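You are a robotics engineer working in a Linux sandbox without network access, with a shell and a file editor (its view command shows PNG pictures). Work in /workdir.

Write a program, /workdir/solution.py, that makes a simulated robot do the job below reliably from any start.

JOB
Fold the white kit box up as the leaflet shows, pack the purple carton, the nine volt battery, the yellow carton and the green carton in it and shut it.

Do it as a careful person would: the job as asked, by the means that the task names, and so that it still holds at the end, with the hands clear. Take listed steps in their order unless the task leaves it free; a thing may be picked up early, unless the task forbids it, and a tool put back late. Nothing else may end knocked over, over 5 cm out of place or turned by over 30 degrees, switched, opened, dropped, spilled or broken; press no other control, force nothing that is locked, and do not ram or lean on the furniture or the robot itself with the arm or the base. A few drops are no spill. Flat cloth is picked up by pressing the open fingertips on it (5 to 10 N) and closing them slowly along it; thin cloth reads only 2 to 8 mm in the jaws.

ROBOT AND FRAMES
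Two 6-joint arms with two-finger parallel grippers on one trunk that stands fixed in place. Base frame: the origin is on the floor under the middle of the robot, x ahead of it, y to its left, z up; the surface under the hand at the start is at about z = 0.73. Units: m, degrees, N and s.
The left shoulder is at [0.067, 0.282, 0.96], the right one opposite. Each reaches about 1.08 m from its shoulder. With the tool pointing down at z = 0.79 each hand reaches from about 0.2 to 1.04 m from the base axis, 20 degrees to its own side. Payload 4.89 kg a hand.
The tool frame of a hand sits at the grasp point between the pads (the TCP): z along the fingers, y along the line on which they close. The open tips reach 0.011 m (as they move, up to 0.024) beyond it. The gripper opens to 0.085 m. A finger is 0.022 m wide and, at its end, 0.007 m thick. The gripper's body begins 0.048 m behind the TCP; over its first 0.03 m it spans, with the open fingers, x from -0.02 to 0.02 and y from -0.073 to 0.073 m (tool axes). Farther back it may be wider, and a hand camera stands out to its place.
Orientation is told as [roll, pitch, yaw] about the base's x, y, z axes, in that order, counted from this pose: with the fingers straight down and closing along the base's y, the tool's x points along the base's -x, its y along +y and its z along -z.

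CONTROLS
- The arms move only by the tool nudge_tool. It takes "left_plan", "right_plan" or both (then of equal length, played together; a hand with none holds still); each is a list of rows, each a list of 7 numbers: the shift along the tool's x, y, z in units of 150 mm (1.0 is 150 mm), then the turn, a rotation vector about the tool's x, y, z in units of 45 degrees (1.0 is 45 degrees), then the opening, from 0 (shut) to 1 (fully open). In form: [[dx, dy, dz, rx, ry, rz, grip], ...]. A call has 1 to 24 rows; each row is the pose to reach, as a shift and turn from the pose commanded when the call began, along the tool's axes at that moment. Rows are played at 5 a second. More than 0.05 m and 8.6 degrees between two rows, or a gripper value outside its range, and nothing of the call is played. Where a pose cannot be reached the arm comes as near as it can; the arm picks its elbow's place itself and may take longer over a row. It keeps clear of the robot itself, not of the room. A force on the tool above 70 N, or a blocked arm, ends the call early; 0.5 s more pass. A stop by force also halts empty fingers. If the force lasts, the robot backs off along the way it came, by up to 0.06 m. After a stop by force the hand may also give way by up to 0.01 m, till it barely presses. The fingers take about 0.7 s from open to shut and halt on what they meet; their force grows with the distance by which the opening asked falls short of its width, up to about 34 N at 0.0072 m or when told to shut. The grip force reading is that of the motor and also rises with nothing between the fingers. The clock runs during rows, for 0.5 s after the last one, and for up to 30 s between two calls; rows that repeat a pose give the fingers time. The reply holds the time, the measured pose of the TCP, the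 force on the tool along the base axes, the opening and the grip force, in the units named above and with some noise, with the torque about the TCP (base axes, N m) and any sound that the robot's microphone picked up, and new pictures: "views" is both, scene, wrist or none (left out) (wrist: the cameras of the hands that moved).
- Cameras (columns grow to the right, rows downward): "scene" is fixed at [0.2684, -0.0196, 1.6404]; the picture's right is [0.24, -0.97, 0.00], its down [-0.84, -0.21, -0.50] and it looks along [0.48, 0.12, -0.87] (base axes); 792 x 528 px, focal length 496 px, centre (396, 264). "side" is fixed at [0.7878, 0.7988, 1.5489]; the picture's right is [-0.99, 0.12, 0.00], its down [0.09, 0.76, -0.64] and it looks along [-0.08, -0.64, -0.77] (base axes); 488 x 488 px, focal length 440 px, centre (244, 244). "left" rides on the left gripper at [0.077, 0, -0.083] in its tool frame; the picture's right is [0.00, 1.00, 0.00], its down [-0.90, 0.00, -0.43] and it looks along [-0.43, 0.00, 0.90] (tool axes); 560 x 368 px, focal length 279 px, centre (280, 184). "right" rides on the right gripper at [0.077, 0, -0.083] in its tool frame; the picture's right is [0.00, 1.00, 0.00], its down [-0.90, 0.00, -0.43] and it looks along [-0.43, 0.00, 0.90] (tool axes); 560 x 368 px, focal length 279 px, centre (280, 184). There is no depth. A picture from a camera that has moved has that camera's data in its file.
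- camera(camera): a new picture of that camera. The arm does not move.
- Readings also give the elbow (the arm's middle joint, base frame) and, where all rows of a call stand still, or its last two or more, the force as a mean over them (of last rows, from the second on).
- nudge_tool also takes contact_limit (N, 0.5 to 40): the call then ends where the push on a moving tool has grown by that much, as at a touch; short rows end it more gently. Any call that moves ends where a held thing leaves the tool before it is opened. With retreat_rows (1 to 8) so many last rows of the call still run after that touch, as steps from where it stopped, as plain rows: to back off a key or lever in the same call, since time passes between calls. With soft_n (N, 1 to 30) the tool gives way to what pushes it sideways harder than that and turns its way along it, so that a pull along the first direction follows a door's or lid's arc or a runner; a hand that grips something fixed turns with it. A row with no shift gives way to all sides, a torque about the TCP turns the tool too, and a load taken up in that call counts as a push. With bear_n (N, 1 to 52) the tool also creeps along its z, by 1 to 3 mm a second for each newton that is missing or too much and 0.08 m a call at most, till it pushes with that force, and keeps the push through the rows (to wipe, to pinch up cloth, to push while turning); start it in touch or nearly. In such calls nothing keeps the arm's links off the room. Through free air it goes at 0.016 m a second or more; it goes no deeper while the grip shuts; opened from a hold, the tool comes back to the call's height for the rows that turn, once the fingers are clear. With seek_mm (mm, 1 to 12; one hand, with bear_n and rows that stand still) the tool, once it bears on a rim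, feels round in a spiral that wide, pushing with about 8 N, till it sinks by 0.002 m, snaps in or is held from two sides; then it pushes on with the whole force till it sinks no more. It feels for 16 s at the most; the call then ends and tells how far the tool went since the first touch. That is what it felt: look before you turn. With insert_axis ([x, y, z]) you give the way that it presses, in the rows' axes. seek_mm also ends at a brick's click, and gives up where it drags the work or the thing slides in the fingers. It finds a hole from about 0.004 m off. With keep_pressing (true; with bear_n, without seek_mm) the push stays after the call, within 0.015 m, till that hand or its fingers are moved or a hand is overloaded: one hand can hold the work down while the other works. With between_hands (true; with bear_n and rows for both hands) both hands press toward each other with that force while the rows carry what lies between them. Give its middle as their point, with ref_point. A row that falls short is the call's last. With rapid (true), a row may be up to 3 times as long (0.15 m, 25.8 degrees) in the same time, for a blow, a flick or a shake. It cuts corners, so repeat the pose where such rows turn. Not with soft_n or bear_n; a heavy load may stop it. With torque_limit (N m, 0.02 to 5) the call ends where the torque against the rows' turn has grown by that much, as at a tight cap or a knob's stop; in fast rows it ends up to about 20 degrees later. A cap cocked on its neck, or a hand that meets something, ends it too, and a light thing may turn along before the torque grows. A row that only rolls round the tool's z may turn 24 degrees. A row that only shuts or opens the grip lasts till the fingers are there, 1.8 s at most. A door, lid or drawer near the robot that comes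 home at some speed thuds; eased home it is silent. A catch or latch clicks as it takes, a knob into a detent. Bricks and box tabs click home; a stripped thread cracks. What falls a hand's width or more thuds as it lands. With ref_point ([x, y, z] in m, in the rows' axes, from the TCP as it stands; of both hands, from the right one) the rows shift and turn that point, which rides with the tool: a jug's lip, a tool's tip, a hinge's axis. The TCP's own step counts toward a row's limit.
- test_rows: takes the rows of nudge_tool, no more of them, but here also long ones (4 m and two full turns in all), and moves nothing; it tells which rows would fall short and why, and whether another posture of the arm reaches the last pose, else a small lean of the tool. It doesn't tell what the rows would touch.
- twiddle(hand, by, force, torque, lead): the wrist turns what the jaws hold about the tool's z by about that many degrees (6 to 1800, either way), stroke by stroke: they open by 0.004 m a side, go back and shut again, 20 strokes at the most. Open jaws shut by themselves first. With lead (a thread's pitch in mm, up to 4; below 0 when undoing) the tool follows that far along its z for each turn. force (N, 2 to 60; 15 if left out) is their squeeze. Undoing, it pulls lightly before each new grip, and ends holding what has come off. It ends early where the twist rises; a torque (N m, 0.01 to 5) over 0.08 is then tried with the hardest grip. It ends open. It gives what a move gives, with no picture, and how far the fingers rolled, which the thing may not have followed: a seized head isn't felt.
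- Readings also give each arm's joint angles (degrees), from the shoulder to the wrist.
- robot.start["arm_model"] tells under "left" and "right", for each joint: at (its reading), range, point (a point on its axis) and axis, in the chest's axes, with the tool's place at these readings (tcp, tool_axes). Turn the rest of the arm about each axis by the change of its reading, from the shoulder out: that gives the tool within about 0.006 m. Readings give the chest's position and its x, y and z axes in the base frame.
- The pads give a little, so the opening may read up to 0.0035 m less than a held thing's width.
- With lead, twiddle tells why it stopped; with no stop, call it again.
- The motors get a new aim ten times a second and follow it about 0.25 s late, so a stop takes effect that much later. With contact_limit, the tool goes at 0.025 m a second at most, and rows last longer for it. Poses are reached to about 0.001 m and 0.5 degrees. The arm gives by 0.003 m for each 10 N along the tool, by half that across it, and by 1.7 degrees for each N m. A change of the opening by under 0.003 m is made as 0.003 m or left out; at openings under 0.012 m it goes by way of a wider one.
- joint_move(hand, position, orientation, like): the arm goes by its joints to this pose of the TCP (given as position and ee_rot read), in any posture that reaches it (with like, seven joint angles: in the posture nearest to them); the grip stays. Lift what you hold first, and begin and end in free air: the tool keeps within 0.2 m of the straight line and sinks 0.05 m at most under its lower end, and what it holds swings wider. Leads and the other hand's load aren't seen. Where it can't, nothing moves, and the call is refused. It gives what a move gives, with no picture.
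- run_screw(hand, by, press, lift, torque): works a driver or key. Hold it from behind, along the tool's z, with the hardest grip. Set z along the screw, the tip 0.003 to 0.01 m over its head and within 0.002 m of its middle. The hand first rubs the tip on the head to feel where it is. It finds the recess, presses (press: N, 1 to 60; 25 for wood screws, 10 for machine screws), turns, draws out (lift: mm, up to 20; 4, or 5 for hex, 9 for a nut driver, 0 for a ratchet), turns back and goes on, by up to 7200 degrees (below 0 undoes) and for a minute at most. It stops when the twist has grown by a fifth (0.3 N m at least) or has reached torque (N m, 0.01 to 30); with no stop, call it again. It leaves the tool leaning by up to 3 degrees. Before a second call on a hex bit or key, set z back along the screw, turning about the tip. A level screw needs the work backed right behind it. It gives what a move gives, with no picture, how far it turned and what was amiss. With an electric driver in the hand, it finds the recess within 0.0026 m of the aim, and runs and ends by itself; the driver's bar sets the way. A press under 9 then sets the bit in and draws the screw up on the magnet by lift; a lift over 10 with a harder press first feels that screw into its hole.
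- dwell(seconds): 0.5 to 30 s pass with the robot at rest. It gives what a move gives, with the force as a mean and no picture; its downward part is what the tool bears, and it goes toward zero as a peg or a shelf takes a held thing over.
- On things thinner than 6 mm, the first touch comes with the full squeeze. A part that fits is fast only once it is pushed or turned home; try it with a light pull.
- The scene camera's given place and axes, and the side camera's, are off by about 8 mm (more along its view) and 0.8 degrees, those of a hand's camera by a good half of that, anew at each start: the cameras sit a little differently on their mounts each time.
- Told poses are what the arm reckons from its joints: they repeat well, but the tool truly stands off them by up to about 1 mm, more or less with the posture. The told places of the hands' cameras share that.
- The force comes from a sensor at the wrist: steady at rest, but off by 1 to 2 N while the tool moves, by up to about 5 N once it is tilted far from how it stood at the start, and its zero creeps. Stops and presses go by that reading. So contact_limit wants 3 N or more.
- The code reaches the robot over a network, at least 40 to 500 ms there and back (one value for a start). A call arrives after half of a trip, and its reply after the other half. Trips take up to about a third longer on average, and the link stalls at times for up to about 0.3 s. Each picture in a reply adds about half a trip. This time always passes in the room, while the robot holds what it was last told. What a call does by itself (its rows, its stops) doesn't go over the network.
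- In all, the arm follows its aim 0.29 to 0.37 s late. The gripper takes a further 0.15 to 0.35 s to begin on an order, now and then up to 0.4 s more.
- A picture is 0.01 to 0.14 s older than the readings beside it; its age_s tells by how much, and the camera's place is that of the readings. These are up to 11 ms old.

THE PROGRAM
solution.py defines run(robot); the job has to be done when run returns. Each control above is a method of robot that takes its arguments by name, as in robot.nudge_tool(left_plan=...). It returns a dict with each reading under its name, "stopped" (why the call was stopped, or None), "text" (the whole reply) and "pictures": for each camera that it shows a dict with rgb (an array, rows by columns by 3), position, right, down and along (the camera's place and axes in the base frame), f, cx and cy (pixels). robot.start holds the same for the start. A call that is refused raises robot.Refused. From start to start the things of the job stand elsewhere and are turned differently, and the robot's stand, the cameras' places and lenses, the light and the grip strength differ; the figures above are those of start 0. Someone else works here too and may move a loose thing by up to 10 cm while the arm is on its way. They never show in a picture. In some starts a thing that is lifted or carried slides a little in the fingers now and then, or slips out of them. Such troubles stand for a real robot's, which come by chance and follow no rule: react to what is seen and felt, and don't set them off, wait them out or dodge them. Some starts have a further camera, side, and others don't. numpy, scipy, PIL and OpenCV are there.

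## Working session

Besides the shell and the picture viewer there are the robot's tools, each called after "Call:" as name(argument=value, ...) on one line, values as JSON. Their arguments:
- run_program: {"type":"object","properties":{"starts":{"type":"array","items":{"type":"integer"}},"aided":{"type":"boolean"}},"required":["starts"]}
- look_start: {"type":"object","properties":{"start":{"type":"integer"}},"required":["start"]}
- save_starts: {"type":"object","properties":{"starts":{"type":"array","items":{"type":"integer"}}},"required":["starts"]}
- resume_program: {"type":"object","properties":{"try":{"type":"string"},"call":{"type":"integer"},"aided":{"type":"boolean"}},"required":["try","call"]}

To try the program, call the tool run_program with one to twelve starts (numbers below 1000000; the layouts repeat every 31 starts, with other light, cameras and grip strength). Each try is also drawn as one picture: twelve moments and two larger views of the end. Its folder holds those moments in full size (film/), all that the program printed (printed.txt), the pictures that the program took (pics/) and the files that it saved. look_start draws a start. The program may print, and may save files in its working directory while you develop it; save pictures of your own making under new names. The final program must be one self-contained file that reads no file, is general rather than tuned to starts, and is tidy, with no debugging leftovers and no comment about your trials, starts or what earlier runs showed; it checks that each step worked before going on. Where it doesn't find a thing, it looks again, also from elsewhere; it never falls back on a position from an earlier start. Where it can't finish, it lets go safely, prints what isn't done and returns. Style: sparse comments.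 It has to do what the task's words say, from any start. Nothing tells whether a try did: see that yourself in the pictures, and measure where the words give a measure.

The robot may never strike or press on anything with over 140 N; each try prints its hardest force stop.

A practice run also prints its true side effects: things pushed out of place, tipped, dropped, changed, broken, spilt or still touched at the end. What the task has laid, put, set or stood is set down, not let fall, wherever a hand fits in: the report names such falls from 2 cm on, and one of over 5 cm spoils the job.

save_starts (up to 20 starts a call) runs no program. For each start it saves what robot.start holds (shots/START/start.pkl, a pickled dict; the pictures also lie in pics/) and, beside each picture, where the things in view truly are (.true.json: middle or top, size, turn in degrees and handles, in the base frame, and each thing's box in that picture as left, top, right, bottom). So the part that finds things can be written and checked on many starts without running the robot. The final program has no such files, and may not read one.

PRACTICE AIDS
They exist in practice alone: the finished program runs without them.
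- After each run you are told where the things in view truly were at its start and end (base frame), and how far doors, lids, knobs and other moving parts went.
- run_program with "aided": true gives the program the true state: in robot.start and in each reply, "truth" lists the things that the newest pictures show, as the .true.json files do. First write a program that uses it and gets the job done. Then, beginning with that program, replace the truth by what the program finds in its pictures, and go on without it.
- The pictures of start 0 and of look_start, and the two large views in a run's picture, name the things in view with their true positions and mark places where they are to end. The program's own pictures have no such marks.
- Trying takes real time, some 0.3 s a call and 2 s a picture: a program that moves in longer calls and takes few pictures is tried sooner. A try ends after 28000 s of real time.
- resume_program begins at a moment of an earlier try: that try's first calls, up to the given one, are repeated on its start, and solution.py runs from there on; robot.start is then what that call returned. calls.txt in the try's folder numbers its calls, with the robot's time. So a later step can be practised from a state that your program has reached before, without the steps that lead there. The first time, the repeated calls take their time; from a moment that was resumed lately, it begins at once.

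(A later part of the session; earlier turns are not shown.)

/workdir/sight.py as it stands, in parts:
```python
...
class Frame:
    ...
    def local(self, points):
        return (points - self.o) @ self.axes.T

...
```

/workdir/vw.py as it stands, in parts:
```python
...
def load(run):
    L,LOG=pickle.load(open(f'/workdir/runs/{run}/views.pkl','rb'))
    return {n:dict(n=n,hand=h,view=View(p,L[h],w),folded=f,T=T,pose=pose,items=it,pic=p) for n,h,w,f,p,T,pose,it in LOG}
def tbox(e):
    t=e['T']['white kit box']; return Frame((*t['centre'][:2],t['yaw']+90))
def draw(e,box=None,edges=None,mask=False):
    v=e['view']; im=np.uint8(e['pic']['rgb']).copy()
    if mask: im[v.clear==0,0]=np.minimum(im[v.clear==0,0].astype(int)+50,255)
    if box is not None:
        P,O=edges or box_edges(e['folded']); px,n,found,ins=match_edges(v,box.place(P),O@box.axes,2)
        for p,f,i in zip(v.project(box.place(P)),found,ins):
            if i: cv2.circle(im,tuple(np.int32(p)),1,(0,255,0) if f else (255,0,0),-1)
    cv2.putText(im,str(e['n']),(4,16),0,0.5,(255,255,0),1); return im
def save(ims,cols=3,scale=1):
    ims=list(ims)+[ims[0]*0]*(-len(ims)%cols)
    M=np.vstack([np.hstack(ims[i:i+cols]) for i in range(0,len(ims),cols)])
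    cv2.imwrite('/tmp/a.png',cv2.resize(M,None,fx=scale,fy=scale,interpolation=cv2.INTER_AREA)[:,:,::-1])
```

```bash
cd /workdir; for s in 0 20; do echo "=== $s"; cat runs/050_start$s/log.txt | cut -c1-220; done
```

```text
=== 0
  #23 spot purp [1.066, 0.3] err[1.3 0.5] 5 z-0/0
  #23 spot nine [0.979, 0.429] err[ 0.8 -3.1] -4 z0/0
  #23 spot yell [0.737, -0.231] err[-0.   1.6] -0 z0/0
  #23 spot gree [0.497, -0.038] err[-0.4  0.1] -0 z0/0
[0] find the box and the things to pack ok call 23 t42 F2 
[1] choose where to fold ok call 23 t42 F0 
  home [0.608, 0.112, 45.0] edge 0.29 end 0.209
  #26 loc2 ag1.00 err[0.9 0.1] 0.1 off[80.3 48.1] 25.1 
  #28 spot gree [0.496, -0.034] err[-0.7  3.7] 0 z0/0
  #30 spot gree [0.496, -0.033] err[-1.   5.1] 0 z0/0
  #45 spot gree [0.491, -0.128] err[-1.2 -1.3] -1 z0/0
  #48 loc2 ag1.00 err[1.  0.3] 0.1 off[80.3 47.9] 25.1 
  pull
  #58 loc2 ag1.00 err[0.9 0.3] -0.1 off[-1.1 -0.5] -0.1 
  #62 loc1 ag0.87 err[0.4 0.3] -0.2 off[-0.6 -0.5] -0.2 
  preload out42.9 edge49.6
  preload out44.9 edge49.9
[2] fold the far side ok call 80 t181 F31 RB=-38 RF=-38 Rs=93
  #83 loc2 ag1.00 err[0.7 1. ] -0.2 off[0.5 0.2] -0.2 
  #87 loc1 ag0.95 err[0.7 0.6] -0.2 off[0.5 0.6] -0.2 
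[3] fold the near side ok call 95 t232 F31 LB=-40 LF=-40 Ls=94
  #98 loc2 ag0.94 err[1.1 0.2] -0.3 off[0.1 1.1] -0.3 
  #102 loc1 ag0.72 err[0.8 0.7] -0.4 off[0.3 0.5] -0.4 
[4] fold the front ears ok call 111 t279 F30 LF=81 Ls=87 RF=80 Rs=87
  #114 loc2 ag0.90 err[0.2 0.1] -0.3 off[0.3 1.8] -0.3 
  #118 loc1 ag0.83 err[0.1 0.1] -0.3 off[0.4 1.8] -0.3 
[5] fold the back ears ok call 129 t339 F31 LB=98 RB=97
  #132 loc2 ag0.88 err[0.2 0.2] -0.3 off[0.2 1.7] -0.3 
  #137 loc1 ag0.87 err[0.4 0.3] -0.2 off[0.8 2.3] -0.2 
Trying to fold the inner crease: the left hand fell short of its aim.
    130 nudge t341.7 l[-73.6 382.8 208.7] F[ 0.7 -0.7 -0.3] w85 r[ -70.2 -216.4  209.5] F[-0.2  1.7 -2. ] w85
    133 nudge t349.1 l[-73.5 382.8 208.7] F[ 0.8 -1.1 -0.4] w85 r[  -0.8 -124.2   71.9] F[0.2 0.6 0. ] w40
    134 nudge t350.8 l[-73.5 382.8 208.7] F[ 0.5 -0.9 -0.5] w85 r[  -0.7 -124.1   46.2] F[0.4 0.  0.3] w40
    135 nudge t354.3 l[-73.6 382.9 208.8] F[ 0.6 -1.  -0.3] w85 r[  -0.8 -123.9   25.3] F[0.8 0.2 0.7] w40
    136 nudge t357.6 l[-74.  382.3 209.5] F[ 0.6 -0.9 -0.3] w85 r[  -0.9 -123.8   24.4] F[-5.9 -4.8 30.2] w42
    138 nudge t362.9 l[-125.4 -172.    29.2] F[-1.1  0.   1.3] w0 r[  -0.9 -123.6   24.5] F[-5.7 -4.6 30.5] w42
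    
  #145 loc2 ag0.89 err[0.9 0.9] -0.3 off[0.3 1.8] -0.3 
  #150 loc1 ag0.87 err[0.3 0.4] -0.2 off[0.9 2.3] -0.2 
Trying to fold the inner crease: the left hand fell short of its aim.
    143 nudge t378.2 l[-74.4 381.6 210.4] F[ 0.4 -0.7 -0.7] w85 r[ -69.9 -216.2  210.5] F[ 0.6  1.3 -1.1] w85
    146 nudge t385.3 l[-74.2 381.7 210.4] F[ 0.7 -0.3 -0.5] w85 r[  -0.7 -123.7   70.2] F[ 0.1  0.4 -0.9] w40
    147 nudge t387.0 l[-74.2 381.6 210.4] F[ 0.7 -0.8 -0.6] w85 r[  -0.5 -123.8   45.2] F[-0.5 -0.3 -0.4] w40
    148 nudge t390.2 l[-74.2 381.6 210.4] F[ 0.7 -0.8 -0.8] w85 r[  -1.  -123.9   25.3] F[0.4 0.4 0.2] w40
    149 nudge t393.5 l[-74.5 381.1 211. ] F[ 0.3 -0.9 -0.7] w85 r[  -1.  -123.7   24.3] F[-6.3 -4.3 30.2] w42
    151 nudge t398.8 l[-125.  -172.3   29. ] F[-0.3  0.   0.9] w0 r[  -1.  -123.7   24.3] F[-6.1 -4.5 30.3] w42
    
  #158 loc2 ag0.89 err[0.8 0.7] -0.3 off[0.4 1.9] -0.3 
  #163 loc1 ag0.86 err[0.5 0.1] -0.2 off[0.7 2.5] -0.2 
Trying to fold the inner crease: the left hand fell short of its aim.
    156 nudge t413.1 l[-75.  381.8 210.1] F[ 1.  -1.   0.3] w85 r[ -70.7 -216.4  210.5] F[ 0.1  1.2 -1.6] w85
    159 nudge t419.6 l[-75.1 381.7 210.1] F[ 1.  -1.3 -0.2] w85 r[   0.5 -123.2   70.3] F[ 0.8 -0.2 -0.4] w40
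    160 nudge t421.4 l[-75.1 381.7 210.1] F[ 0.7 -1.7 -0.3] w85 r[   0.2 -123.4   45.3] F[-0.3 -0.3 -1. ] w40
    161 nudge t424.6 l[-75.2 381.7 210.1] F[ 0.7 -1.5 -0.5] w85 r[   0.4 -123.2   25.3] F[-0.3 -0.6  0.4] w40
    162 nudge t427.9 l[-75.7 381.2 210.7] F[ 0.6 -1.6 -0.6] w85 r[   0.3 -123.3   24.4] F[-6.7 -5.2 30.4] w42
    164 nudge t433.1 l[-125.1 -172.3   28.5] F[-1.3  0.2  0.9] w0 r[   0.3 -123.3   24.4] F[-6.6 -5.3 30.5] w42
    
[6] fold the inner crease FAILED call 167 t440 F32 138:left hand out of reach, approached as far as the arm can: row 20 (row 20: the arm would meet the robot's body; short by 0.034 m and 0.0 degrees) 151:left hand out of
=== 20
  #23 spot purp [0.777, 0.342] err[ 2.5 -0.9] 1 z-0/0
  #23 spot nine [0.889, 0.402] err[ 0.2 -0.8] 6 z0/0
  #23 spot yell [0.795, -0.269] err[ 1.1 -1.4] 0 z0/0
  #23 spot gree [0.905, -0.282] err[-0.  -3.1] -0 z0/0
[0] find the box and the things to pack ok call 23 t47 F1 
[1] choose where to fold ok call 23 t47 F0 
  home [0.75, 0.058, -90.0] edge 0.689 end -0.342
  #26 loc2 ag1.00 err[0.5 0.9] -0.0 off[108.4  -4.1] -38.0 
  #28 spot purp [0.775, 0.342] err[-0.5 -0.9] -0 z-0/0
  #30 spot purp [0.777, 0.342] err[ 1.7 -0.5] -0 z-0/0
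  #45 spot purp [0.787, 0.369] err[ 2.4 -0.3] -1 z-0/0
  #48 spot yell [0.793, -0.27] err[-0.7 -1.7] -0 z0/0
  #50 spot yell [0.793, -0.269] err[-0.7 -1.1] 0 z0/0
  #65 spot yell [0.769, 0.078] err[-0.  -1.8] 0 z3/0
  #68 spot yell [0.771, 0.078] err[ 1.5 -1.8] 1 z3/0
  #70 spot yell [0.771, 0.078] err[ 1.7 -1.8] 0 z3/0
  #85 spot yell [0.943, 0.309] err[ 0.9 -0. ] -1 z0/0
  #88 loc2 ag0.99 err[0.5 0.7] 0.0 off[108.3  -4. ] -38.0 
  pull
  #98 loc2 ag1.00 err[-0.3  0.5] 0.2 off[-12.4 -20.6] -6.8 
  pull
  #107 loc2 ag0.99 err[0.5 0.1] 0.1 off[ 0.7 -4.3] 0.1 
  #111 loc1 ag0.91 err[0. 1.] 0.1 off[ 2.2 -5.1] 0.1 
  preload out44.5 edge49.9
  preload out45.1 edge49.2
[2] fold the far side ok call 128 t317 F32 LB=-39 LF=-39 Ls=94
  #131 loc2 ag0.99 err[0.2 0.5] 0.1 off[ 3.  -5.7] 0.1 
  #135 loc1 ag0.95 err[ 0.6 -0.3] 0.3 off[ 2.6 -4.8] 0.3 
[3] fold the near side ok call 143 t371 F31 RB=-40 RF=-39 Rs=94
  #146 loc2 ag0.91 err[-0.3  0.4] 0.3 off[ 2.5 -5.5] 0.3 
  #150 loc1 ag0.70 err[-0.6  1.1] 0.4 off[ 2.8 -6.3] 0.4 
[4] fold the front ears ok call 159 t425 F31 LF=82 Ls=87 RF=81 Rs=87
  #162 loc2 ag0.84 err[0.2 0.4] 0.2 off[ 3.1 -5.6] 0.2 
  #166 loc1 ag0.83 err[0.  0.1] 0.1 off[ 3.2 -5.2] 0.1 
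[5] fold the back ears ok call 177 t495 F31 LB=97 RB=96
  #180 loc2 ag0.83 err[-0.5  0.4] 0.3 off[ 2.7 -5.5] 0.3 
  #185 loc1 ag0.84 err[-0.2 -0.3] 0.3 off[ 2.5 -4.8] 0.3 
  hook iw=38
[6] fold the inner crease ok call 192 t540 F31 
  #196 loc2 ag0.87 err[-0.7  0.3] -0.6 off[ 6.  -4.4] 0.4 
  tow
  #204 loc2 ag0.86 err[-1.2 -0.1] -0.3 off[ 1.4 -1.1] -0.3 Ls=89
  #208 loc1 ag0.43 err[-4.  -1.2] -0.6 off[4.2 0.1] -0.6 
  hook fw=45 LF=83 Ls=86 Rs=84
[7] fold the front wall ok call 215 t604 F31 
  #218 loc2 ag0.85 err[-1.6 -0.5] -0.4 off[ 4.8 -3.5] -1.4 
  tow
  #226 loc2 ag0.85 err[-1.3 -0.6] -0.6 off[ 0.5 -1.5] -0.6 LF=87 Ls=90
  #230 loc1 ag0.43 err[ -3.3 -12.2] -1.1 off[ 2.2 10.2] -1.1 
  pinched 0.0115 fw=91 iw=123 LF=90 RF=90 Rs=88 wt=52
  bear 40 [ 56.  -81.2  54.8] [-8.4 -8.4 27.9] iw=118 wt=62
  bear 25 [ 57.  -81.6  51.4] [-3.3 -4.6 26.3] bw=-2 iw=85 Rs=90 wt=95 245: click, click
[8] fold the inner wall ok call 254 t708 F41 bw=-0
[9] bring the lid within reach ok call 254 t708 F0 
  #257 loc2 ag0.87 err[ 0.  -0.4] 0.4 off[ 2.2 -1.7] 0.4 
  #261 loc1 ag0.92 err[ 1.7 -0.5] 0.6 off[ 1.5 -1.6] 0.6 
  preload out34.2 edge40.1
  preload out34.8 edge38.2
[10] fold the far wing ok call 279 t780 F30 Lw=99 wt=93
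  #282 loc2 ag0.86 err[ 0.2 -0.7] 0.4 off[ 3.  -1.4] 0.4 
  #286 loc1 ag0.75 err[-0.3 -0.8] 0.1 off[ 3.5 -1.3] 0.1 
Trying to fold the near wing: the left hand fell short of its aim.
    279 nudge t780.2 l[-45.8 221.5 120.3] F[ 1.   1.1 -0.6] w70 r[-75.6 385.9 209. ] F[ 0.5 -1.  -1.5] w85
    280 nudge t784.1 l[ -73.3 -212.7  210.2] F[ 1.3  0.3 -0.7] w84 r[-75.6 386.  209.1] F[ 0.7 -0.9 -1.2] w85
    283 nudge t790.8 l[ -73.7 -213.1  210.1] F[ 1.4  0.6 -0.8] w84 r[ 35.3 220.2  42.9] F[-0.2 -0.5  0.9] w70
    284 nudge t794.4 l[ -73.8 -213.2  210.2] F[ 1.2  0.6 -0.7] w84 r[ 35.4 220.2  21.8] F[-0.8 -0.4  2.5] w70
    285 nudge t798.8 l[ -74.5 -213.3  210.7] F[ 1.3  0.6 -0.7] w84 r[ 34.6 219.2  19.1] F[-1.7 -0.8 31.4] w76
    287 nudge t804.1 l[-158.1  199.9   99.6] F[1.2 2.3 0.1] w0 r[ 34.7 220.   19.7] F[-1.8 -1.7 30.7] w75
    
  #293 loc2 ag0.86 err[ 1.3 -0.6] 0.5 off[ 2.9 -1.5] 0.5 
  #297 loc1 ag0.76 err[0.7 0.3] -0.1 off[ 3.5 -1.4] -0.1 
Trying to fold the near wing: the left hand fell short of its aim.
    290 nudge t810.0 l[-157.3  200.3   99. ] F[1.3 2.4 0. ] w0 r[ 44.5 219.8 127.7] F[-0.1 -0.4  0.2] w70
    291 nudge t815.9 l[ -73.4 -213.6  209.8] F[ 1.   0.1 -0.5] w85 r[-77.3 385.6 210.6] F[ 0.3 -1.  -1.8] w84
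    294 nudge t821.6 l[ -73.1 -213.7  209.9] F[ 1.2  0.2 -0.3] w85 r[ 34.9 219.7  41.1] F[-0.2 -0.6  0.8] w72
    295 nudge t825.1 l[ -73.1 -213.8  209.9] F[ 1.7  0.3 -0.4] w85 r[ 35.  219.6  22.2] F[-0.8  0.5  3.3] w70
    296 nudge t828.6 l[ -73.9 -214.1  210.7] F[ 1.5  0.5 -0.3] w85 r[ 34.1 219.5  19.5] F[-4.8 -0.5 30.2] w75
    298 nudge t833.9 l[-156.9  195.7  100.5] F[ 1.2  2.6 -0.2] w0 r[ 34.1 219.3  19.5] F[-4.2 -1.8 29.3] w75
    
  #304 loc2 ag0.87 err[0.7 0.1] 0.5 off[ 3.6 -1.3] 0.5 
  #308 loc1 ag0.75 err[-0.2  0.1] -0.2 off[ 4.4 -1.2] -0.2 
Trying to fold the near wing: the left hand fell short of its aim.
    301 nudge t841.5 l[-156.6  195.7  100.4] F[ 1.2  2.3 -0.2] w0 r[ 44.1 219.4 127.6] F[-0.5 -0.1  0.7] w70
    302 nudge t847.4 l[ -73.7 -213.5  209.6] F[ 1.2  0.3 -0.5] w85 r[-77.8 385.1 211.2] F[ 0.8 -0.8 -1.3] w84
    305 nudge t853.2 l[ -73.6 -213.9  209.9] F[ 0.8  0.3 -0.8] w85 r[ 34.6 219.5  41.9] F[-0.4 -0.3  1. ] w72
    306 nudge t856.8 l[ -73.6 -214.   209.9] F[ 0.8  0.  -0.7] w85 r[ 35.1 219.2  22.2] F[ 0.  -0.2  3.2] w70
    307 nudge t860.3 l[ -74.5 -214.4  210.5] F[ 0.7  0.3 -0.5] w85 r[ 34.2 219.3  19.7] F[-4.4 -1.2 30.5] w74
    309 nudge t864.8 l[-157.4  195.8  100.7] F[ 1.6  2.4 -0.2] w0 r[ 34.2 219.1  19.8] F[-5.  -3.2 30.5] w74
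    
[11] fold the near wing FAILED call 312 t871 F31 287:left hand out of reach, approached as far as the arm can: row 13 (row 13: the arm would meet the other arm; short by 0.021 m and 3.0 degrees) 288:left hand out of reac
```

```bash
cd /workdir; for s in 3 21; do echo "=== $s"; grep -v -E '^  (#[0-9]+ loc|preload|hook|bear|pinched)' runs/050_start$s/log.txt | cut -c1-200; done
```

```text
=== 3
  #23 spot purp [0.815, 0.401] err[ 1.5 -0.2] 1 z-0/0
  #23 spot nine [0.742, 0.323] err[ 1.8 -0.2] -3 z0/0
  #23 spot yell [0.656, -0.321] err[0.2 0.1] -1 z0/0
  #23 spot gree [0.834, -0.29] err[ 1.3 -0.8] -0 z0/0
[0] find the box and the things to pack ok call 23 t39 F1 
[1] choose where to fold ok call 23 t39 F0 
  home [0.649, 0.088, -90.0] edge 0.588 end -0.392
  pull
  pull
  pull
Trying to fold the far side: a move was stopped: stopped in row 8 (right hand): the force on the tool passed its limit at 70 N (the readings are from after the stop); the commanded pose is now the mea
    59 nudge t143.0 l[152.5 -29.6  44.4] F[ 0.8 -0.2 -0.2] w0 r[-48.  -30.6  19.5] F[-7.1 -2.1 28.6] w75
    60 nudge t146.2 l[152.3 -30.   23.8] F[1.2 0.  1.2] w0 r[-47.8 -30.7  19.5] F[-6.6 -1.5 28.4] w75
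    61 nudge t147.5 l[146.1 -30.   23.8] F[4.4 0.2 1. ] w0 r[-47.8 -30.7  19.5] F[-6.6 -1.5 28.8] w75
    62 nudge t148.9 l[145.7 -30.3  24.5] F[14.8  0.  -0.3] w0 r[-47.8 -30.7  19.4] F[-7.  -2.  28.8] w75
    63 nudge t150.2 l[145.5 -30.5  24.8] F[16.5 -1.5  0. ] w0 r[-47.9 -30.8  19.4] F[-7.5 -2.  29.1] w75
    64 nudge t152.5 l[141.1 -30.8  46.2] F[ 0.4 -0.1 -0.2] w0 r[-48.5 -31.5  21.3] F[-0.9 -0.9  3.9] w70
    
  pull
[2] fold the far side ok call 101 t247 F31 64:stopped in row 8 (right hand): the force on the tool passed its limit  LB=-40 LF=-40 Ls=94
[3] fold the near side ok call 116 t295 F33 RB=-39 RF=-39 Rs=94
[4] fold the front ears ok call 132 t338 F31 LF=80 Ls=87 RF=79 Rs=87
[5] fold the back ears ok call 150 t396 F31 LB=98 RB=97
[6] fold the inner crease ok call 164 t434 F32 
[7] fold the front wall ok call 178 t471 F30 
  tow
[8] fold the inner wall ok call 215 t562 F43 
[9] bring the lid within reach ok call 215 t562 F0 
  tow
[10] fold the far wing ok call 247 t640 F32 Lw=98
[11] fold the near wing ok call 263 t691 F31 Rw=96
[12] fold the flap ok call 286 t740 F31 flap=51
[13] fold the back ok call 301 t786 F30 
[14] slide the box wholly onto the table ok call 301 t786 F0 
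  tow
  #312 spot purp [0.814, 0.399] err[ 0.8 -2. ] 0 z-0/0
  #314 spot purp [0.814, 0.399] err[ 0.7 -1.6] 1 z-0/0
  #316 spot purp [0.814, 0.4] err[ 0.7 -1.4] 0 z-0/0
  #318 spot purp [0.814, 0.4] err[ 0.7 -1.1] 0 z-0/0
  #333 spot purp [0.716, 0.063] err[ 0.9 -0.2] -0 z3/3
[15] pack the purple carton ok call 333 t843 F3 
  #337 spot nine [0.74, 0.323] err[-0.3 -0.1] 0 z0/0
  #339 spot nine [0.739, 0.323] err[-1.  -0.1] 0 z0/0
  #341 spot nine [0.74, 0.323] err[0.2 0.1] 0 z0/0
  #343 spot nine [0.737, 0.323] err[-3.2 -0.4] 1 z0/0
  #358 spot nine [0.717, 0.122] err[ 0.9 -0.1] -0 z3/3
[16] pack the nine volt battery ok call 358 t886 F2 
  #362 spot yell [0.657, -0.321] err[0.8 0. ] 1 z0/0
  #364 spot yell [0.656, -0.321] err[0.2 0.1] 0 z0/0
  #366 spot yell [0.657, -0.321] err[ 0.7 -0. ] 1 z0/0
  #368 spot yell [0.656, -0.321] err[0.2 0.1] 0 z0/0
  #384 spot yell [0.644, 0.118] err[1.2 0.3] -0 z3/3
[17] pack the yellow carton ok call 384 t934 F3 
  #388 spot gree [0.836, -0.288] err[3.4 0.5] -0 z0/0
  #390 spot gree [0.837, -0.288] err[4.2 1. ] 0 z0/0
  #392 spot gree [0.834, -0.29] err[ 0.9 -1.3] -0 z0/0
  #394 spot gree [0.838, -0.288] err[4.6 0.7] -1 z0/0
  #410 spot gree [0.645, 0.06] err[0.7 0.3] -1 z3/3
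[18] pack the green carton ok call 410 t981 F3 
[19] shut the box ok call 432 t1042 F19 
=== 21
  #23 spot purp [0.68, 0.273] err[2.7 0.4] -0 z-0/0
  #23 spot nine [0.975, 0.291] err[1.1 1.3] 8 z0/0
  #23 spot yell [0.62, -0.043] err[ 0.1 -0.2] -1 z0/0
  #23 spot gree [0.904, -0.364] err[ 0.9 -1.2] -5 z0/0
[0] find the box and the things to pack ok call 23 t40 F1 
[1] choose where to fold ok call 23 t40 F0 
  home [0.651, -0.059, 90.0] edge 0.59 end -0.439
  #28 spot purp [0.678, 0.273] err[ 0.5 -0.4] -0 z-0/0
  #30 spot purp [0.677, 0.273] err[ 0.3 -0.3] -0 z-0/0
  #45 spot purp [0.695, 0.341] err[-0.4  0.3] -1 z-0/0
  #48 spot yell [0.622, -0.027] err[ 1.7 15.9] 1 z0/0
  #50 spot yell [0.62, -0.043] err[ 0.4 -0.3] -1 z0/0
  #65 spot yell [0.729, -0.328] err[0.2 0.1] -0 z0/0
  pull
[2] fold the far side ok call 100 t218 F30 RB=-39 RF=-39 Rs=94
[3] fold the near side ok call 115 t269 F33 LB=-39 LF=-39 Ls=93
[4] fold the front ears ok call 131 t316 F32 LF=79 Ls=87 RF=83 Rs=87
[5] fold the back ears ok call 149 t378 F32 LB=96 RB=98
[6] fold the inner crease ok call 163 t417 F32 
[7] fold the front wall ok call 177 t456 F30 
  tow
[8] fold the inner wall ok call 215 t550 F41 wt=93
[9] bring the lid within reach ok call 215 t550 F0 
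  tow
[10] fold the far wing ok call 248 t634 F31 Rw=99
[11] fold the near wing ok call 264 t686 F31 Lw=96
[12] fold the flap ok call 288 t742 F31 flap=51
[13] fold the back ok call 303 t792 F29 
[14] slide the box wholly onto the table ok call 303 t792 F0 
  tow
  #314 spot purp [0.695, 0.341] err[-0.1  0.3] -1 z-0/0
  #316 spot purp [0.694, 0.341] err[-0.7  0.5] -1 z-0/0
  #318 spot purp [0.695, 0.342] err[-0.4  0.6] -0 z-0/0
  #320 spot purp [0.695, 0.341] err[-0.3  0.1] -1 z-0/0
  #336 spot purp [0.646, -0.033] err[1.6 0.2] -0 z3/3
[15] pack the purple carton ok call 336 t857 F2 
  #340 spot nine [0.975, 0.289] err[ 0.7 -0.5] 1 z0/0
  #342 spot nine [0.975, 0.29] err[ 1.1 -0.1] 0 z0/0
  #344 spot nine [0.974, 0.29] err[ 0.4 -0.4] 1 z0/0
  #346 spot nine [0.975, 0.29] err[ 0.6 -0.2] 0 z0/0
  #361 spot nine [0.949, 0.292] err[0.8 0. ] 0 z0/0
  #365 spot nine [0.948, 0.292] err[ 0.2 -0.1] 0 z0/0
  #367 spot nine [0.949, 0.292] err[ 0.5 -0.4] -0 z0/0
  #369 spot nine [0.949, 0.292] err[ 0.6 -0.2] -0 z0/0
  #371 spot nine [0.948, 0.291] err[-0.  -0.8] -1 z0/0
  #387 spot nine [0.641, -0.094] err[ 2.3 -0.5] -0 z3/3
[16] pack the nine volt battery ok call 387 t958 F2 
  #391 spot yell MISS 
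  #394 spot yell [0.73, -0.329] err[ 1.4 -1. ] 0 z0/0
  #397 spot yell MISS 
  #400 spot yell [0.731, -0.329] err[ 1.7 -0.8] -0 z0/0
  #403 spot yell MISS 
  #406 spot yell MISS 
  #409 spot yell MISS 
  #412 spot yell [0.73, -0.327] err[1.1 0.6] -1 z0/0
  #415 spot yell MISS 
  #418 spot yell [0.731, -0.329] err[ 1.7 -1.2] 0 z0/0
  #421 spot yell MISS 
  #424 spot yell [0.731, -0.329] err[ 2. -1.] 0 z0/0
  #427 spot yell MISS 
  #430 spot yell [0.731, -0.329] err[ 1.9 -1. ] -0 z0/0
  #433 spot yell MISS 
  #436 spot yell [0.731, -0.329] err[ 2.  -0.9] 0 z0/0
  #439 spot yell MISS 
  #442 spot yell [0.731, -0.329] err[ 2.2 -0.9] 1 z0/0
  #445 spot yell MISS 
  #448 spot yell MISS 
  #451 spot yell MISS 
  #454 spot yell [0.73, -0.328] err[1.  0.4] -1 z0/0
Trying to pack the yellow carton: no hand could be brought over the yellow carton.
    440 nudge t1071.7 l[-61.1 299.4 311.3] F[-0.2  0.2  1. ] w85 r[ -60.5 -180.7  311. ] F[-0.5 -0.5  0.1] w85
    443 nudge t1076.2 l[-73.4 384.6 209.6] F[ 0.8 -0.8  1.6] w85 r[ -60.4 -180.6  310.9] F[-0.4 -0.5  0. ] w85
    444 nudge t1080.1 l[-73.4 384.6 209.7] F[ 0.9 -1.2  1.3] w85 r[  50.4 -270.1  126.9] F[-1.1 -0.5  1.1] w85
    446 nudge t1085.1 l[-60.6 298.9 310.5] F[-0.5  0.6  0.6] w85 r[ -60.3 -181.2  311.2] F[-0.9 -0.3  0.6] w85
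    449 nudge t1088.8 l[177.1 360.4 299.8] F[-0.2 -0.5  0.5] w85 r[ 177.8 -240.6  301.8] F[-0.4 -0.4  0.2] w85
    452 nudge t1092.1 l[ 37.7 479.2 282.1] F[0.4 0.6 0.3] w85 r[  38.8 -360.2  281.1] F[ 0.1 -0.5  0.4] w85
    
  #458 spot yell MISS 
  #461 spot yell [0.731, -0.329] err[ 2.1 -1.4] -0 z0/0
  #464 spot yell MISS 
  #467 spot yell [0.73, -0.328] err[ 1.2 -0.5] 1 z0/0
  #470 spot yell MISS 
  #473 spot yell [0.73, -0.329] err[ 1.5 -0.7] 1 z0/0
  #476 spot yell MISS 
  #479 spot yell MISS 
  #482 spot yell MISS 
  #485 spot yell [0.73, -0.327] err[0.9 0.5] -1 z0/0
  #488 spot yell MISS 
  #491 spot yell [0.731, -0.329] err[ 1.6 -0.8] 0 z0/0
  #494 spot yell MISS 
  #497 spot yell MISS 
  #500 spot yell MISS 
  #503 spot yell [0.73, -0.327] err[0.6 0.5] -1 z0/0
  #506 spot yell MISS 
  #509 spot yell [0.731, -0.329] err[ 1.6 -0.8] 1 z0/0
  #512 spot yell MISS 
  #515 spot yell [0.73, -0.328] err[ 1.3 -0.3] -0 z0/0
  #518 spot yell MISS 
  #521 spot yell MISS 
  #524 spot yell MISS 
  #527 spot yell [0.73, -0.327] err[0.9 0.7] -0 z0/0
Trying to pack the yellow carton: no hand could be brought over the yellow carton.
    513 nudge t1212.3 l[-60.3 298.7 310.7] F[-0.5 -0.5  1.2] w85 r[ -58.9 -180.9  312. ] F[-0.6 -0.4  0.1] w85
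    516 nudge t1216.9 l[-74.5 384.4 210.1] F[ 0.8 -0.9  1.7] w85 r[ -58.9 -180.7  312. ] F[-0.4 -0.3 -0.1] w85
    517 nudge t1220.8 l[-74.5 384.4 210.1] F[ 0.8 -1.3  1.7] w85 r[  49.2 -269.3  127.2] F[-1.4  0.2  0.1] w85
    519 nudge t1225.8 l[-60.8 299.7 310. ] F[-0.7 -0.1  0.4] w85 r[ -59.7 -180.9  311. ] F[-0.5 -0.3  0.1] w85
    522 nudge t1229.5 l[177.1 359.6 299.8] F[ 0.  -0.3  0.7] w85 r[ 178.8 -239.9  301.7] F[-0.7 -0.7  0.1] w85
    525 nudge t1232.9 l[ 36.4 479.6 281.1] F[ 0.  -0.8  1.3] w85 r[  39.1 -360.4  280.2] F[-0.5 -0.2 -0.4] w85
    
  #531 spot yell MISS 
  #534 spot yell [0.731, -0.329] err[ 1.7 -0.9] 0 z0/0
  #537 spot yell MISS 
  #540 spot yell [0.73, -0.329] err[ 1.5 -0.7] 1 z0/0
  #543 spot yell MISS 
  #546 spot yell [0.731, -0.329] err[ 1.9 -0.8] 0 z0/0
  #549 spot yell MISS 
  #552 spot yell [0.731, -0.329] err[ 1.8 -0.8] -0 z0/0
  #555 spot yell MISS 
  #558 spot yell [0.731, -0.328] err[ 1.8 -0.5] 0 z0/0
  #561 spot yell MISS 
  #564 spot yell [0.731, -0.328] err[ 1.8 -0.4] -0 z0/0
  #567 spot yell MISS 
  #570 spot yell [0.731, -0.328] err[ 1.9 -0.5] -0 z0/0
  #573 spot yell MISS 
  #576 spot yell [0.731, -0.329] err[ 1.7 -0.7] -0 z0/0
  #579 spot yell MISS 
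  #582 spot yell [0.731, -0.329] err[ 1.9 -0.7] -1 z0/0
Trying to pack the yellow carton: no hand could be brought over the yellow carton.
    571 nudge t1330.2 l[-73.4 384.8 210.3] F[ 1.2 -1.4  2. ] w85 r[ -60.3 -180.7  311.2] F[-0.7 -0.4 -0.1] w85
    572 nudge t1334.1 l[-73.4 384.7 210.3] F[ 1.  -1.6  2. ] w85 r[  49.7 -269.2  127. ] F[-0.4  0.   0.5] w85
    574 nudge t1339.1 l[-61.  300.  310.8] F[ 0.3 -0.7  0.9] w85 r[ -59.6 -181.3  311.5] F[-0.8 -0.6 -0.3] w85
    577 nudge t1343.6 l[-73.3 383.6 210. ] F[ 1.1 -1.5  1.9] w85 r[ -59.6 -181.2  311.5] F[-0.5 -0.9 -0.3] w85
    578 nudge t1347.5 l[-73.2 383.5 210. ] F[ 1.1 -1.3  1.7] w85 r[  50.1 -269.9  128. ] F[-0.7 -0.7 -0.1] w85
    580 nudge t1352.5 l[-61.5 299.8 310.8] F[ 0.  -0.8  1.1] w85 r[ -59.7 -181.1  310.9] F[ 0.  -0.5 -0.4] w85
    
[17] pack the yellow carton FAILED call 582 t1352 F3 
```

```bash
cd /workdir; for s in 11 26; do echo "=== $s"; grep -v -E '^  (#[0-9]+ loc|preload|hook|bear|pinched)' runs/050_start$s/log.txt | awk '/^\[14\]/{f=1} f||/^\[/||/Trying/||/nudge/' | cut -c1-170 | head -95; done
```

```text
=== 11
[0] find the box and the things to pack ok call 23 t46 F1 
[1] choose where to fold ok call 23 t46 F0 
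Trying to fold the far side: a move was stopped: stopped in row 10 (left hand): the force on the tool passed its limit at 70 N (the readings are from after the stop); the
    63 nudge t148.1 l[-48.5 -30.6  20.6] F[-9.2  2.3 27.4] w74 r[152.6 -30.3  44.4] F[-0.7  0.6 -0.4] w0
    64 nudge t151.5 l[-48.4 -30.9  20.7] F[-8.6  1.6 27.3] w74 r[152.8 -30.   23.9] F[ 1.1 -0.1  1.3] w0
    65 nudge t153.2 l[-48.3 -30.9  20.6] F[-8.6  1.8 27.3] w74 r[146.3 -30.4  24.5] F[ 7.   1.5 -0.6] w0
    66 nudge t154.9 l[-48.3 -31.   20.6] F[-9.   2.  27.6] w74 r[146.2 -30.6  25. ] F[12.2  1.8 -0.3] w0
    67 nudge t156.6 l[-48.4 -31.   20.6] F[-9.2  1.8 27.8] w74 r[146.  -30.8  25.3] F[16.1  2.  -0.1] w0
    68 nudge t159.4 l[-49.3 -31.   22.2] F[-1.2  0.5  3.1] w70 r[139.6 -30.9  50.7] F[-0.4  0.2 -0.2] w0
[2] fold the far side ok call 95 t238 F30 68:stopped in row 10 (left hand): the force on the tool passed its limit  RB=-41 RF=-41 Rs=94
[3] fold the near side ok call 110 t291 F32 LB=-38 LF=-38 Ls=94
[4] fold the front ears ok call 126 t342 F31 LF=80 Ls=87 RF=81 Rs=88
[5] fold the back ears ok call 144 t405 F31 LB=98 RB=98
[6] fold the inner crease ok call 158 t447 F31 
[7] fold the front wall ok call 180 t506 F29 
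[8] fold the inner wall ok call 209 t587 F43 wt=93
[9] bring the lid within reach ok call 209 t587 F0 
[10] fold the far wing ok call 244 t681 F31 Rw=100
[11] fold the near wing ok call 260 t736 F32 Lw=96
[12] fold the flap ok call 284 t794 F31 flap=51
[13] fold the back ok call 299 t844 F30 
[14] slide the box wholly onto the table ok call 299 t844 F0 
  tow
  #310 spot purp [0.845, 0.334] err[ 0.5 -2.2] 0 z-0/0
  #312 spot purp [0.845, 0.334] err[ 0.7 -2. ] 0 z-0/0
  #314 spot purp [0.845, 0.334] err[ 0.6 -2. ] 0 z-0/0
  #316 spot purp [0.845, 0.335] err[ 0.6 -0.7] 0 z-0/0
  #332 spot purp [0.646, -0.034] err[ 1.9 -0. ] 0 z3/3
[15] pack the purple carton ok call 332 t916 F3 
  #336 spot nine [0.899, 0.196] err[ 0.6 -0.2] 0 z0/0
  #338 spot nine [0.896, 0.195] err[-2.  -0.6] -2 z0/0
  #340 spot nine [0.898, 0.196] err[ 0.3 -0.3] 0 z0/0
  #342 spot nine [0.897, 0.195] err[-0.9 -0.7] -1 z0/0
  #358 spot nine [0.638, -0.094] err[-0.4 -0.2] 2 z3/3
[16] pack the nine volt battery ok call 358 t974 F2 
  #362 spot yell [0.72, -0.348] err[-0.5 -0.5] -1 z0/0
  #364 spot yell [0.72, -0.347] err[ 0.2 -0.3] -1 z0/0
  #366 spot yell [0.72, -0.348] err[-0.1 -0.6] -1 z0/0
  #368 spot yell [0.72, -0.348] err[-0.4 -0.6] -1 z0/0
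  #380 spot yell [0.713, -0.094] err[ 5.3 -1.2] 13 z11/3
  #382 spot yell [0.718, -0.101] err[10.2 -7.9] -15 z11/3
  #384 spot yell [0.714, -0.095] err[ 6.1 -1.9] -11 z11/3
  #386 spot yell MISS 
  #388 spot yell [0.715, -0.095] err[ 6.6 -2.1] -11 z11/3
  #390 spot yell [0.726, -0.1] err[18.1 -7.2] -4 z11/3
  #392 spot yell MISS 
  #395 spot yell [0.714, -0.102] err[ 6.1 -9.1] -0 z11/3
  #398 spot yell MISS 
  #401 spot yell [0.714, -0.102] err[ 5.9 -8.8] -1 z11/3
  #404 spot yell MISS 
  #407 spot yell [0.714, -0.102] err[ 6.1 -9.3] 0 z11/3
  #410 spot yell [0.712, -0.093] err[4.3 0.3] 14 z11/3
  #412 spot yell [0.713, -0.095] err[ 4.9 -1.6] -5 z11/3
  #414 spot yell MISS 
  #417 spot yell [0.714, -0.102] err[ 5.6 -8.6] -1 z11/3
  #420 spot yell [0.712, -0.094] err[ 4.2 -0.5] 14 z11/3
  #422 spot yell [0.719, -0.101] err[11.4 -8.1] -15 z11/3
  #424 spot yell MISS 
  #427 spot yell [0.714, -0.102] err[ 6.2 -9.2] 0 z11/3
Trying to pack the yellow carton: no hand could be brought over the yellow carton.
    415 nudge t1095.1 l[-58.7 299.9 310.8] F[ 0.5  1.  -0.3] w85 r[ -59.  -181.1  310.2] F[ 0.4  0.5 -0.4] w85
    418 nudge t1100.4 l[-71.5 383.2 209.4] F[0.  1.6 0. ] w85 r[ -59.  -181.   310.2] F[ 0.1  0.7 -0.4] w85
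    419 nudge t1103.9 l[-71.5 383.3 209.4] F[ 0.1  1.4 -0.3] w85 r[ 33.3 -41.9 129.7] F[ 0.2  0.7 -0.3] w85
    421 nudge t1106.8 l[-71.6 383.4 209.4] F[-0.1  1.5  0. ] w85 r[ 31.4 -33.3  80.8] F[-0.1  0.4 -0.2] w85
    423 nudge t1110.1 l[-71.5 383.2 209.4] F[ 0.1  1.4 -0.3] w85 r[ 39.6 -41.6 130. ] F[ 0.3 -0.1 -0.9] w85
    425 nudge t1115.4 l[-59.3 299.9 310.6] F[ 0.4  1.  -0.1] w85 r[ -58.2 -179.8  311.6] F[-0.8 -0.3 -0.8] w85
    
  #431 spot yell MISS 
  #434 spot yell [0.714, -0.102] err[ 5.7 -9.1] -0 z11/3
  #437 spot yell [0.713, -0.095] err[ 5.1 -1.6] -9 z11/3
  #439 spot yell [0.724, -0.1] err[16.3 -7.1] -2 z11/3
  #441 spot yell MISS 
  #444 spot yell [0.714, -0.102] err[ 5.9 -9.1] -0 z11/3
  #447 spot yell [0.712, -0.093] err[ 4.5 -0.5] 14 z11/3
  #449 spot yell [0.717, -0.101] err[ 9.2 -7.6] -15 z11/3
  #451 spot yell MISS 
  #454 spot yell [0.714, -0.102] err[ 5.6 -8.7] 0 z11/3
  #457 spot yell MISS 
  #460 spot yell [0.714, -0.101] err[ 5.8 -8.5] -1 z11/3
  #463 spot yell MISS 
  #466 spot yell [0.714, -0.102] err[ 6.2 -8.8] 3 z11/3
  #469 spot yell [0.712, -0.093] err[ 3.8 -0. ] 14 z11/3
  #471 spot yell [0.719, -0.101] err[11.4 -7.6] -15 z11/3
  #473 spot yell [0.714, -0.095] err[ 6.4 -2. ] -12 z11/3
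Trying to pack the yellow carton: no hand could be brought over the yellow carton.
    462 nudge t1193.5 l[-71.9 384.  209.8] F[ 0.   1.4 -0.5] w85 r[ 33.3 -41.6 130.8] F[-0.3  0.6  0.1] w85
    464 nudge t1198.9 l[-59.4 299.7 311.4] F[0.5 0.7 0.1] w85 r[ -59.2 -180.1  310.5] F[ 0.2  0.  -1. ] w85
    467 nudge t1204.1 l[-72.1 384.4 209.4] F[-0.2  1.7 -0.2] w85 r[ -59.2 -179.9  310.5] F[ 0.1  0.  -0.8] w85
    468 nudge t1207.6 l[-72.1 384.2 209.4] F[-0.2  1.9 -0.4] w85 r[ 33.8 -41.3 130.9] F[-0.2  0.4 -0.6] w85
    470 nudge t1210.5 l[-72.1 384.2 209.4] F[-0.1  1.7 -0.4] w85 r[ 31.9 -33.2  81. ] F[ 0.2  1.  -0.4] w85
    472 nudge t1213.8 l[-72.1 384.2 209.4] F[-0.3  1.7 -0.5] w85 r[ 39.9 -40.4 130. ] F[-0.1  0.9  0.6] w85
    
  #477 spot yell [0.714, -0.095] err[ 6.4 -2.2] -11 z11/3
  #479 spot yell MISS 
  #481 spot yell MISS 
=== 26
[0] find the box and the things to pack ok call 23 t42 F1 
[1] choose where to fold ok call 23 t42 F0 
[2] fold the far side ok call 108 t249 F30 RB=-38 RF=-38 Rs=93
[3] fold the near side ok call 131 t319 F33 LB=-39 LF=-38 Ls=93
[4] fold the front ears ok call 147 t366 F30 LF=82 Ls=87 RF=80 Rs=87
[5] fold the back ears ok call 165 t428 F30 LB=97 RB=97
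[6] fold the inner crease ok call 179 t467 F30 
[7] fold the front wall ok call 193 t506 F30 
[8] fold the inner wall ok call 262 t667 F42 wt=93
[9] bring the lid within reach ok call 262 t667 F0 
[10] fold the far wing ok call 287 t735 F31 Rw=100
[11] fold the near wing ok call 303 t789 F31 Lw=96
[12] fold the flap ok call 328 t846 F31 flap=51
[13] fold the back ok call 343 t895 F32 
[14] slide the box wholly onto the table ok call 343 t895 F0 
  tow
  #354 spot purp [0.705, 0.333] err[-0.6  0.1] 1 z-0/0
  #356 spot purp [0.705, 0.333] err[-1.4  0.3] 0 z-0/0
  #358 spot purp [0.705, 0.333] err[-1.3  0.4] 0 z-0/0
  #360 spot purp [0.705, 0.333] err[-0.7 -0.5] 0 z-0/0
  #376 spot purp [0.644, -0.049] err[3.1 0.9] -81 z25/3
[15] pack the purple carton ok call 376 t962 F2 bw=32 LB=102 Ls=92
  tow
  #387 spot nine [0.824, 0.267] err[-0.4 -0.7] 1 z0/0
  #389 spot nine [0.824, 0.267] err[-0.2 -0.5] 0 z0/0
  #391 spot nine [0.824, 0.266] err[ 0.  -2.4] 1 z0/0
  #393 spot nine [0.824, 0.268] err[-0.4 -0.5] 0 z0/0
  #409 spot nine [0.637, -0.093] err[-4.5  0.1] 0 z3/3
[16] pack the nine volt battery ok call 409 t1031 F2 LB=88
  #413 spot yell [0.711, -0.431] err[-0.6  0.7] -0 z0/0
  #415 spot yell [0.712, -0.431] err[-0.5  0.9] -0 z0/0
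  #417 spot yell [0.712, -0.431] err[-0.2  1. ] 1 z0/0
  #419 spot yell [0.712, -0.431] err[-0.4  0.8] -0 z0/0
  #434 spot yell [0.72, -0.088] err[4.  1.1] 0 z10/3
[17] pack the yellow carton ok call 434 t1078 F7 
  #438 spot gree MISS 
  #441 spot gree MISS 
  #444 spot gree [0.906, -0.382] err[ 2.5 -1. ] 0 z0/0
  #447 spot gree [0.903, -0.383] err[ 0.3 -2.3] -1 z0/0
  #449 spot gree [0.904, -0.383] err[ 0.7 -2.5] -1 z0/0
  #451 spot gree [0.903, -0.383] err[ 0.4 -2.3] -1 z0/0
  #453 spot gree [0.905, -0.384] err[ 1.6 -2.8] 1 z0/0
  #468 spot gree MISS 
  #472 spot gree MISS 
  #475 spot gree [0.736, -0.062] err[ 20.9 -25.7] -17 z40/3
  #478 spot gree [0.719, -0.03] err[4.3 5.7] 4 z40/3
  #480 spot gree MISS 
  #483 spot gree [0.735, -0.061] err[ 20.4 -25.3] -17 z40/3
  #486 spot gree [0.719, -0.03] err[4.5 5.6] 4 z40/3
  #488 spot gree MISS 
  #491 spot gree [0.735, -0.061] err[ 20.  -25.5] -16 z40/3
  #494 spot gree [0.72, -0.031] err[4.9 5.4] 4 z40/3
  #496 spot gree MISS 
  #499 spot gree [0.736, -0.062] err[ 20.9 -25.8] -18 z40/3
  #502 spot gree MISS 
  #505 spot gree [0.734, -0.062] err[ 19.4 -25.6] -18 z40/3
  #508 spot gree [0.72, -0.031] err[4.8 5.4] 4 z40/3
Trying to pack the green carton: no hand could be brought over the green carton.
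    497 nudge t1201.7 l[-60.1 298.  310.9] F[0.4 0.  0. ] w85 r[ -59.9 -182.2  309.9] F[ 0.5 -0.1 -0.2] w85
    500 nudge t1206.4 l[-71.2 381.6 209.3] F[ 1.  -0.2  1.7] w85 r[ -59.8 -182.2  309.9] F[0.5 0.  0.1] w85
    501 nudge t1209.7 l[-71.2 381.6 209.3] F[ 1.1 -0.2  1.5] w85 r[ 55.9  -4.  130. ] F[-0.3 -0.8 -0.1] w85
    503 nudge t1214.7 l[-59.5 298.6 311.5] F[ 0.4  0.1 -0.2] w85 r[ -60.2 -181.   311.1] F[ 0.2  0.3 -0.2] w85
    506 nudge t1219.2 l[-71.  381.7 209.7] F[ 0.4 -0.1  1.1] w85 r[ -60.2 -181.1  311. ] F[ 0.4  0.5 -0.3] w85
    507 nudge t1222.5 l[-71.1 382.  209.7] F[ 0.9 -0.2  1.3] w85 r[ 53.6  -2.3 131.1] F[-0.5 -0.3 -0.1] w85
    
  #512 spot gree MISS 
  #515 spot gree [0.735, -0.062] err[ 20.2 -25.5] -17 z40/3
  #518 spot gree [0.72, -0.03] err[4.6 5.8] 4 z40/3
  #520 spot gree MISS 
  #523 spot gree [0.734, -0.061] err[ 19.5 -25.5] -17 z40/3
  #526 spot gree [0.72, -0.03] err[4.9 5.7] 4 z40/3
  #528 spot gree MISS 
  #531 spot gree [0.735, -0.062] err[ 20.  -25.7] -18 z40/3
  #534 spot gree [0.719, -0.03] err[4.5 5.6] 4 z40/3
  #536 spot gree MISS 
  #539 spot gree [0.735, -0.061] err[ 19.8 -25.2] -16 z40/3
  #542 spot gree [0.72, -0.03] err[4.9 5.9] 4 z40/3
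  #544 spot gree MISS 
  #547 spot gree [0.735, -0.062] err[ 20.2 -25.7] -17 z40/3
Trying to pack the green carton: no hand could be brought over the green carton.
    535 nudge t1278.3 l[-71.1 382.3 210.3] F[ 0.6 -0.6  1.5] w85 r[ 39.3  27.9 130.2] F[ 0.2 -0.1 -0.7] w85
    537 nudge t1283.2 l[-60.  298.4 311. ] F[-0.2  0.2  0.1] w85 r[ -58.5 -181.3  311.1] F[-0.4  0.3 -0.5] w85
    540 nudge t1287.8 l[-72.  381.4 209.5] F[ 0.6 -0.5  1.3] w85 r[ -58.5 -181.3  311. ] F[-0.3  0.3 -0.6] w85
    541 nudge t1291.1 l[-72.  381.7 209.5] F[ 0.7 -0.3  1.6] w85 r[ 54.7  -3.5 130.6] F[-0.1 -0.2 -0.6] w85
    543 nudge t1293.9 l[-72.  381.7 209.6] F[ 0.6 -0.5  1.6] w85 r[ 40.4  28.4 129.9] F[ 0.  -0.9 -0.1] w85
    545 nudge t1298.9 l[-59.6 298.  310.6] F[-0.3  0.3  0.3] w85 r[ -59.9 -181.2  311.5] F[-0.1 -0.2 -0.3] w85
    
  #551 spot gree MISS 
  #554 spot gree [0.736, -0.061] err[ 21.  -25.2] -17 z40/3
  #557 spot gree [0.72, -0.031] err[4.6 5.5] 4 z40/3
  #559 spot gree MISS 
  #562 spot gree [0.736, -0.062] err[ 20.7 -25.9] -17 z40/3
  #565 spot gree MISS 
  #568 spot gree [0.735, -0.062] err[ 20.1 -25.7] -17 z40/3
  #571 spot gree [0.719, -0.03] err[4.5 5.7] 4 z40/3
```

```bash
cd /workdir; cat vw.py; cat mont.py; ls runs/050_start26 runs/050_start26/pics | head -20; sed -n 360,378p runs/050_start26/calls.txt | cut -c1-250; sed -n 368,381p runs/050_start11/calls.txt | cut -c1-250
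```

```text
import pickle,sys
from job import *
np.set_printoptions(precision=2,suppress=True,linewidth=200)
def load(run):
    L,LOG=pickle.load(open(f'/workdir/runs/{run}/views.pkl','rb'))
    return {n:dict(n=n,hand=h,view=View(p,L[h],w),folded=f,T=T,pose=pose,items=it,pic=p) for n,h,w,f,p,T,pose,it in LOG}
def tbox(e):
    t=e['T']['white kit box']; return Frame((*t['centre'][:2],t['yaw']+90))
def draw(e,box=None,edges=None,mask=False):
    v=e['view']; im=np.uint8(e['pic']['rgb']).copy()
    if mask: im[v.clear==0,0]=np.minimum(im[v.clear==0,0].astype(int)+50,255)
    if box is not None:
        P,O=edges or box_edges(e['folded']); px,n,found,ins=match_edges(v,box.place(P),O@box.axes,2)
        for p,f,i in zip(v.project(box.place(P)),found,ins):
            if i: cv2.circle(im,tuple(np.int32(p)),1,(0,255,0) if f else (255,0,0),-1)
    cv2.putText(im,str(e['n']),(4,16),0,0.5,(255,255,0),1); return im
def save(ims,cols=3,scale=1):
    ims=list(ims)+[ims[0]*0]*(-len(ims)%cols)
    M=np.vstack([np.hstack(ims[i:i+cols]) for i in range(0,len(ims),cols)])
    cv2.imwrite('/tmp/a.png',cv2.resize(M,None,fx=scale,fy=scale,interpolation=cv2.INTER_AREA)[:,:,::-1])
import sys,glob
from PIL import Image, ImageDraw
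def mont(files,out='/tmp/a.png',cols=3,w=560):
    ims=[Image.open(f).convert('RGB') for f in files]
    h=max(int(i.height*w/i.width) for i in ims)
    M=Image.new('RGB',(w*min(cols,len(ims)),h*((len(ims)+cols-1)//cols)))
    for k,(i,f) in enumerate(zip(ims,files)):
        i=i.resize((w,int(i.height*w/i.width)),Image.LANCZOS); ImageDraw.Draw(i).text((3,3),f.split('/')[-1],fill=(255,255,0)); M.paste(i,((k%cols)*w,(k//cols)*h))
    M.save(out)
if __name__=='__main__':
    mont(sys.argv[3:],cols=int(sys.argv[1]),w=int(sys.argv[2]))
runs/050_start26:
calls.txt
film
film.png
log.txt
pics
printed.txt
solution.py
state1.pkl
state10.pkl
state11.pkl
state12.pkl
state13.pkl
state14.pkl
state15.pkl
state16.pkl
state17.pkl
state18.pkl
state2.pkl
state3.pkl
360 929.8 s camera
361 931.9 s nudge_tool
362 935.1 s nudge_tool
363 937.2 s nudge_tool
364 939.5 s nudge_tool
365 945.3 s nudge_tool
366 948.3 s nudge_tool
367 948.5 s camera
368 949.8 s nudge_tool
369 953.4 s nudge_tool
370 953.6 s camera
371 955.1 s nudge_tool
372 956.5 s nudge_tool
373 958.5 s nudge_tool
374 960.4 s nudge_tool
375 962.1 s nudge_tool
376 962.6 s camera
377 966.9 s nudge_tool
378 967.2 s camera
368 992.6 s camera
369 994.8 s nudge_tool
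370 998.1 s nudge_tool
371 1001.1 s nudge_tool
372 1003.6 s nudge_tool
373 1008.2 s nudge_tool
374 1010.3 s nudge_tool
375 1012.4 s nudge_tool
376 1014.9 s nudge_tool
377 1018.8 s nudge_tool
378 1019.2 s camera
379 1023.4 s nudge_tool
380 1023.8 s camera
381 1026.3 s nudge_tool
```

```bash
cd /workdir; cat > /tmp/v.py <<'E'
import sys; sys.path.insert(0,'/workdir')
from vw import *
a=load('050_start26'); b=load('050_start11'); c=load('050_start21')
print(sorted(a)[60:100]); 
ims=[draw(a[n]) for n in (360,367,370,376)]+[draw(b[n]) for n in (368,378,380)]+[draw(c[n]) for n in (391,48)]
save(ims,3,0.9)
for n in (367,370,376): 
    t=a[n]['T']['purple carton']; print(n,t['centre'],t['yaw'],tbox(a[n]).local(np.array(t['centre']))*1000)
for n in (378,380): 
    t=b[n]['T']['yellow carton']; print(n,t['centre'],t['yaw'],tbox(b[n]).local(np.array(t['centre']))*1000)
E
python /tmp/v.py
```

```text
[240, 264, 265, 269, 289, 290, 294, 305, 306, 310, 330, 331, 335, 345, 352, 354, 356, 358, 360, 367, 370, 376, 378, 385, 387, 389, 391, 393, 400, 403, 409, 411, 413, 415, 417, 419, 425, 428, 434, 436]
367 [0.645, -0.048, 0.802] 0.0 [-36.  69.  72.]
370 [0.65, -0.048, 0.766] 0.0 [-18.9   63.34  36.  ]
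376 [0.641, -0.05, 0.763] 0.0 [-17.89  60.66  33.  ]
378 [0.708, -0.093, 0.751] -2.0 [ 28. -34.  21.]
380 [0.708, -0.093, 0.751] -2.0 [ 28. -34.  21.]
```

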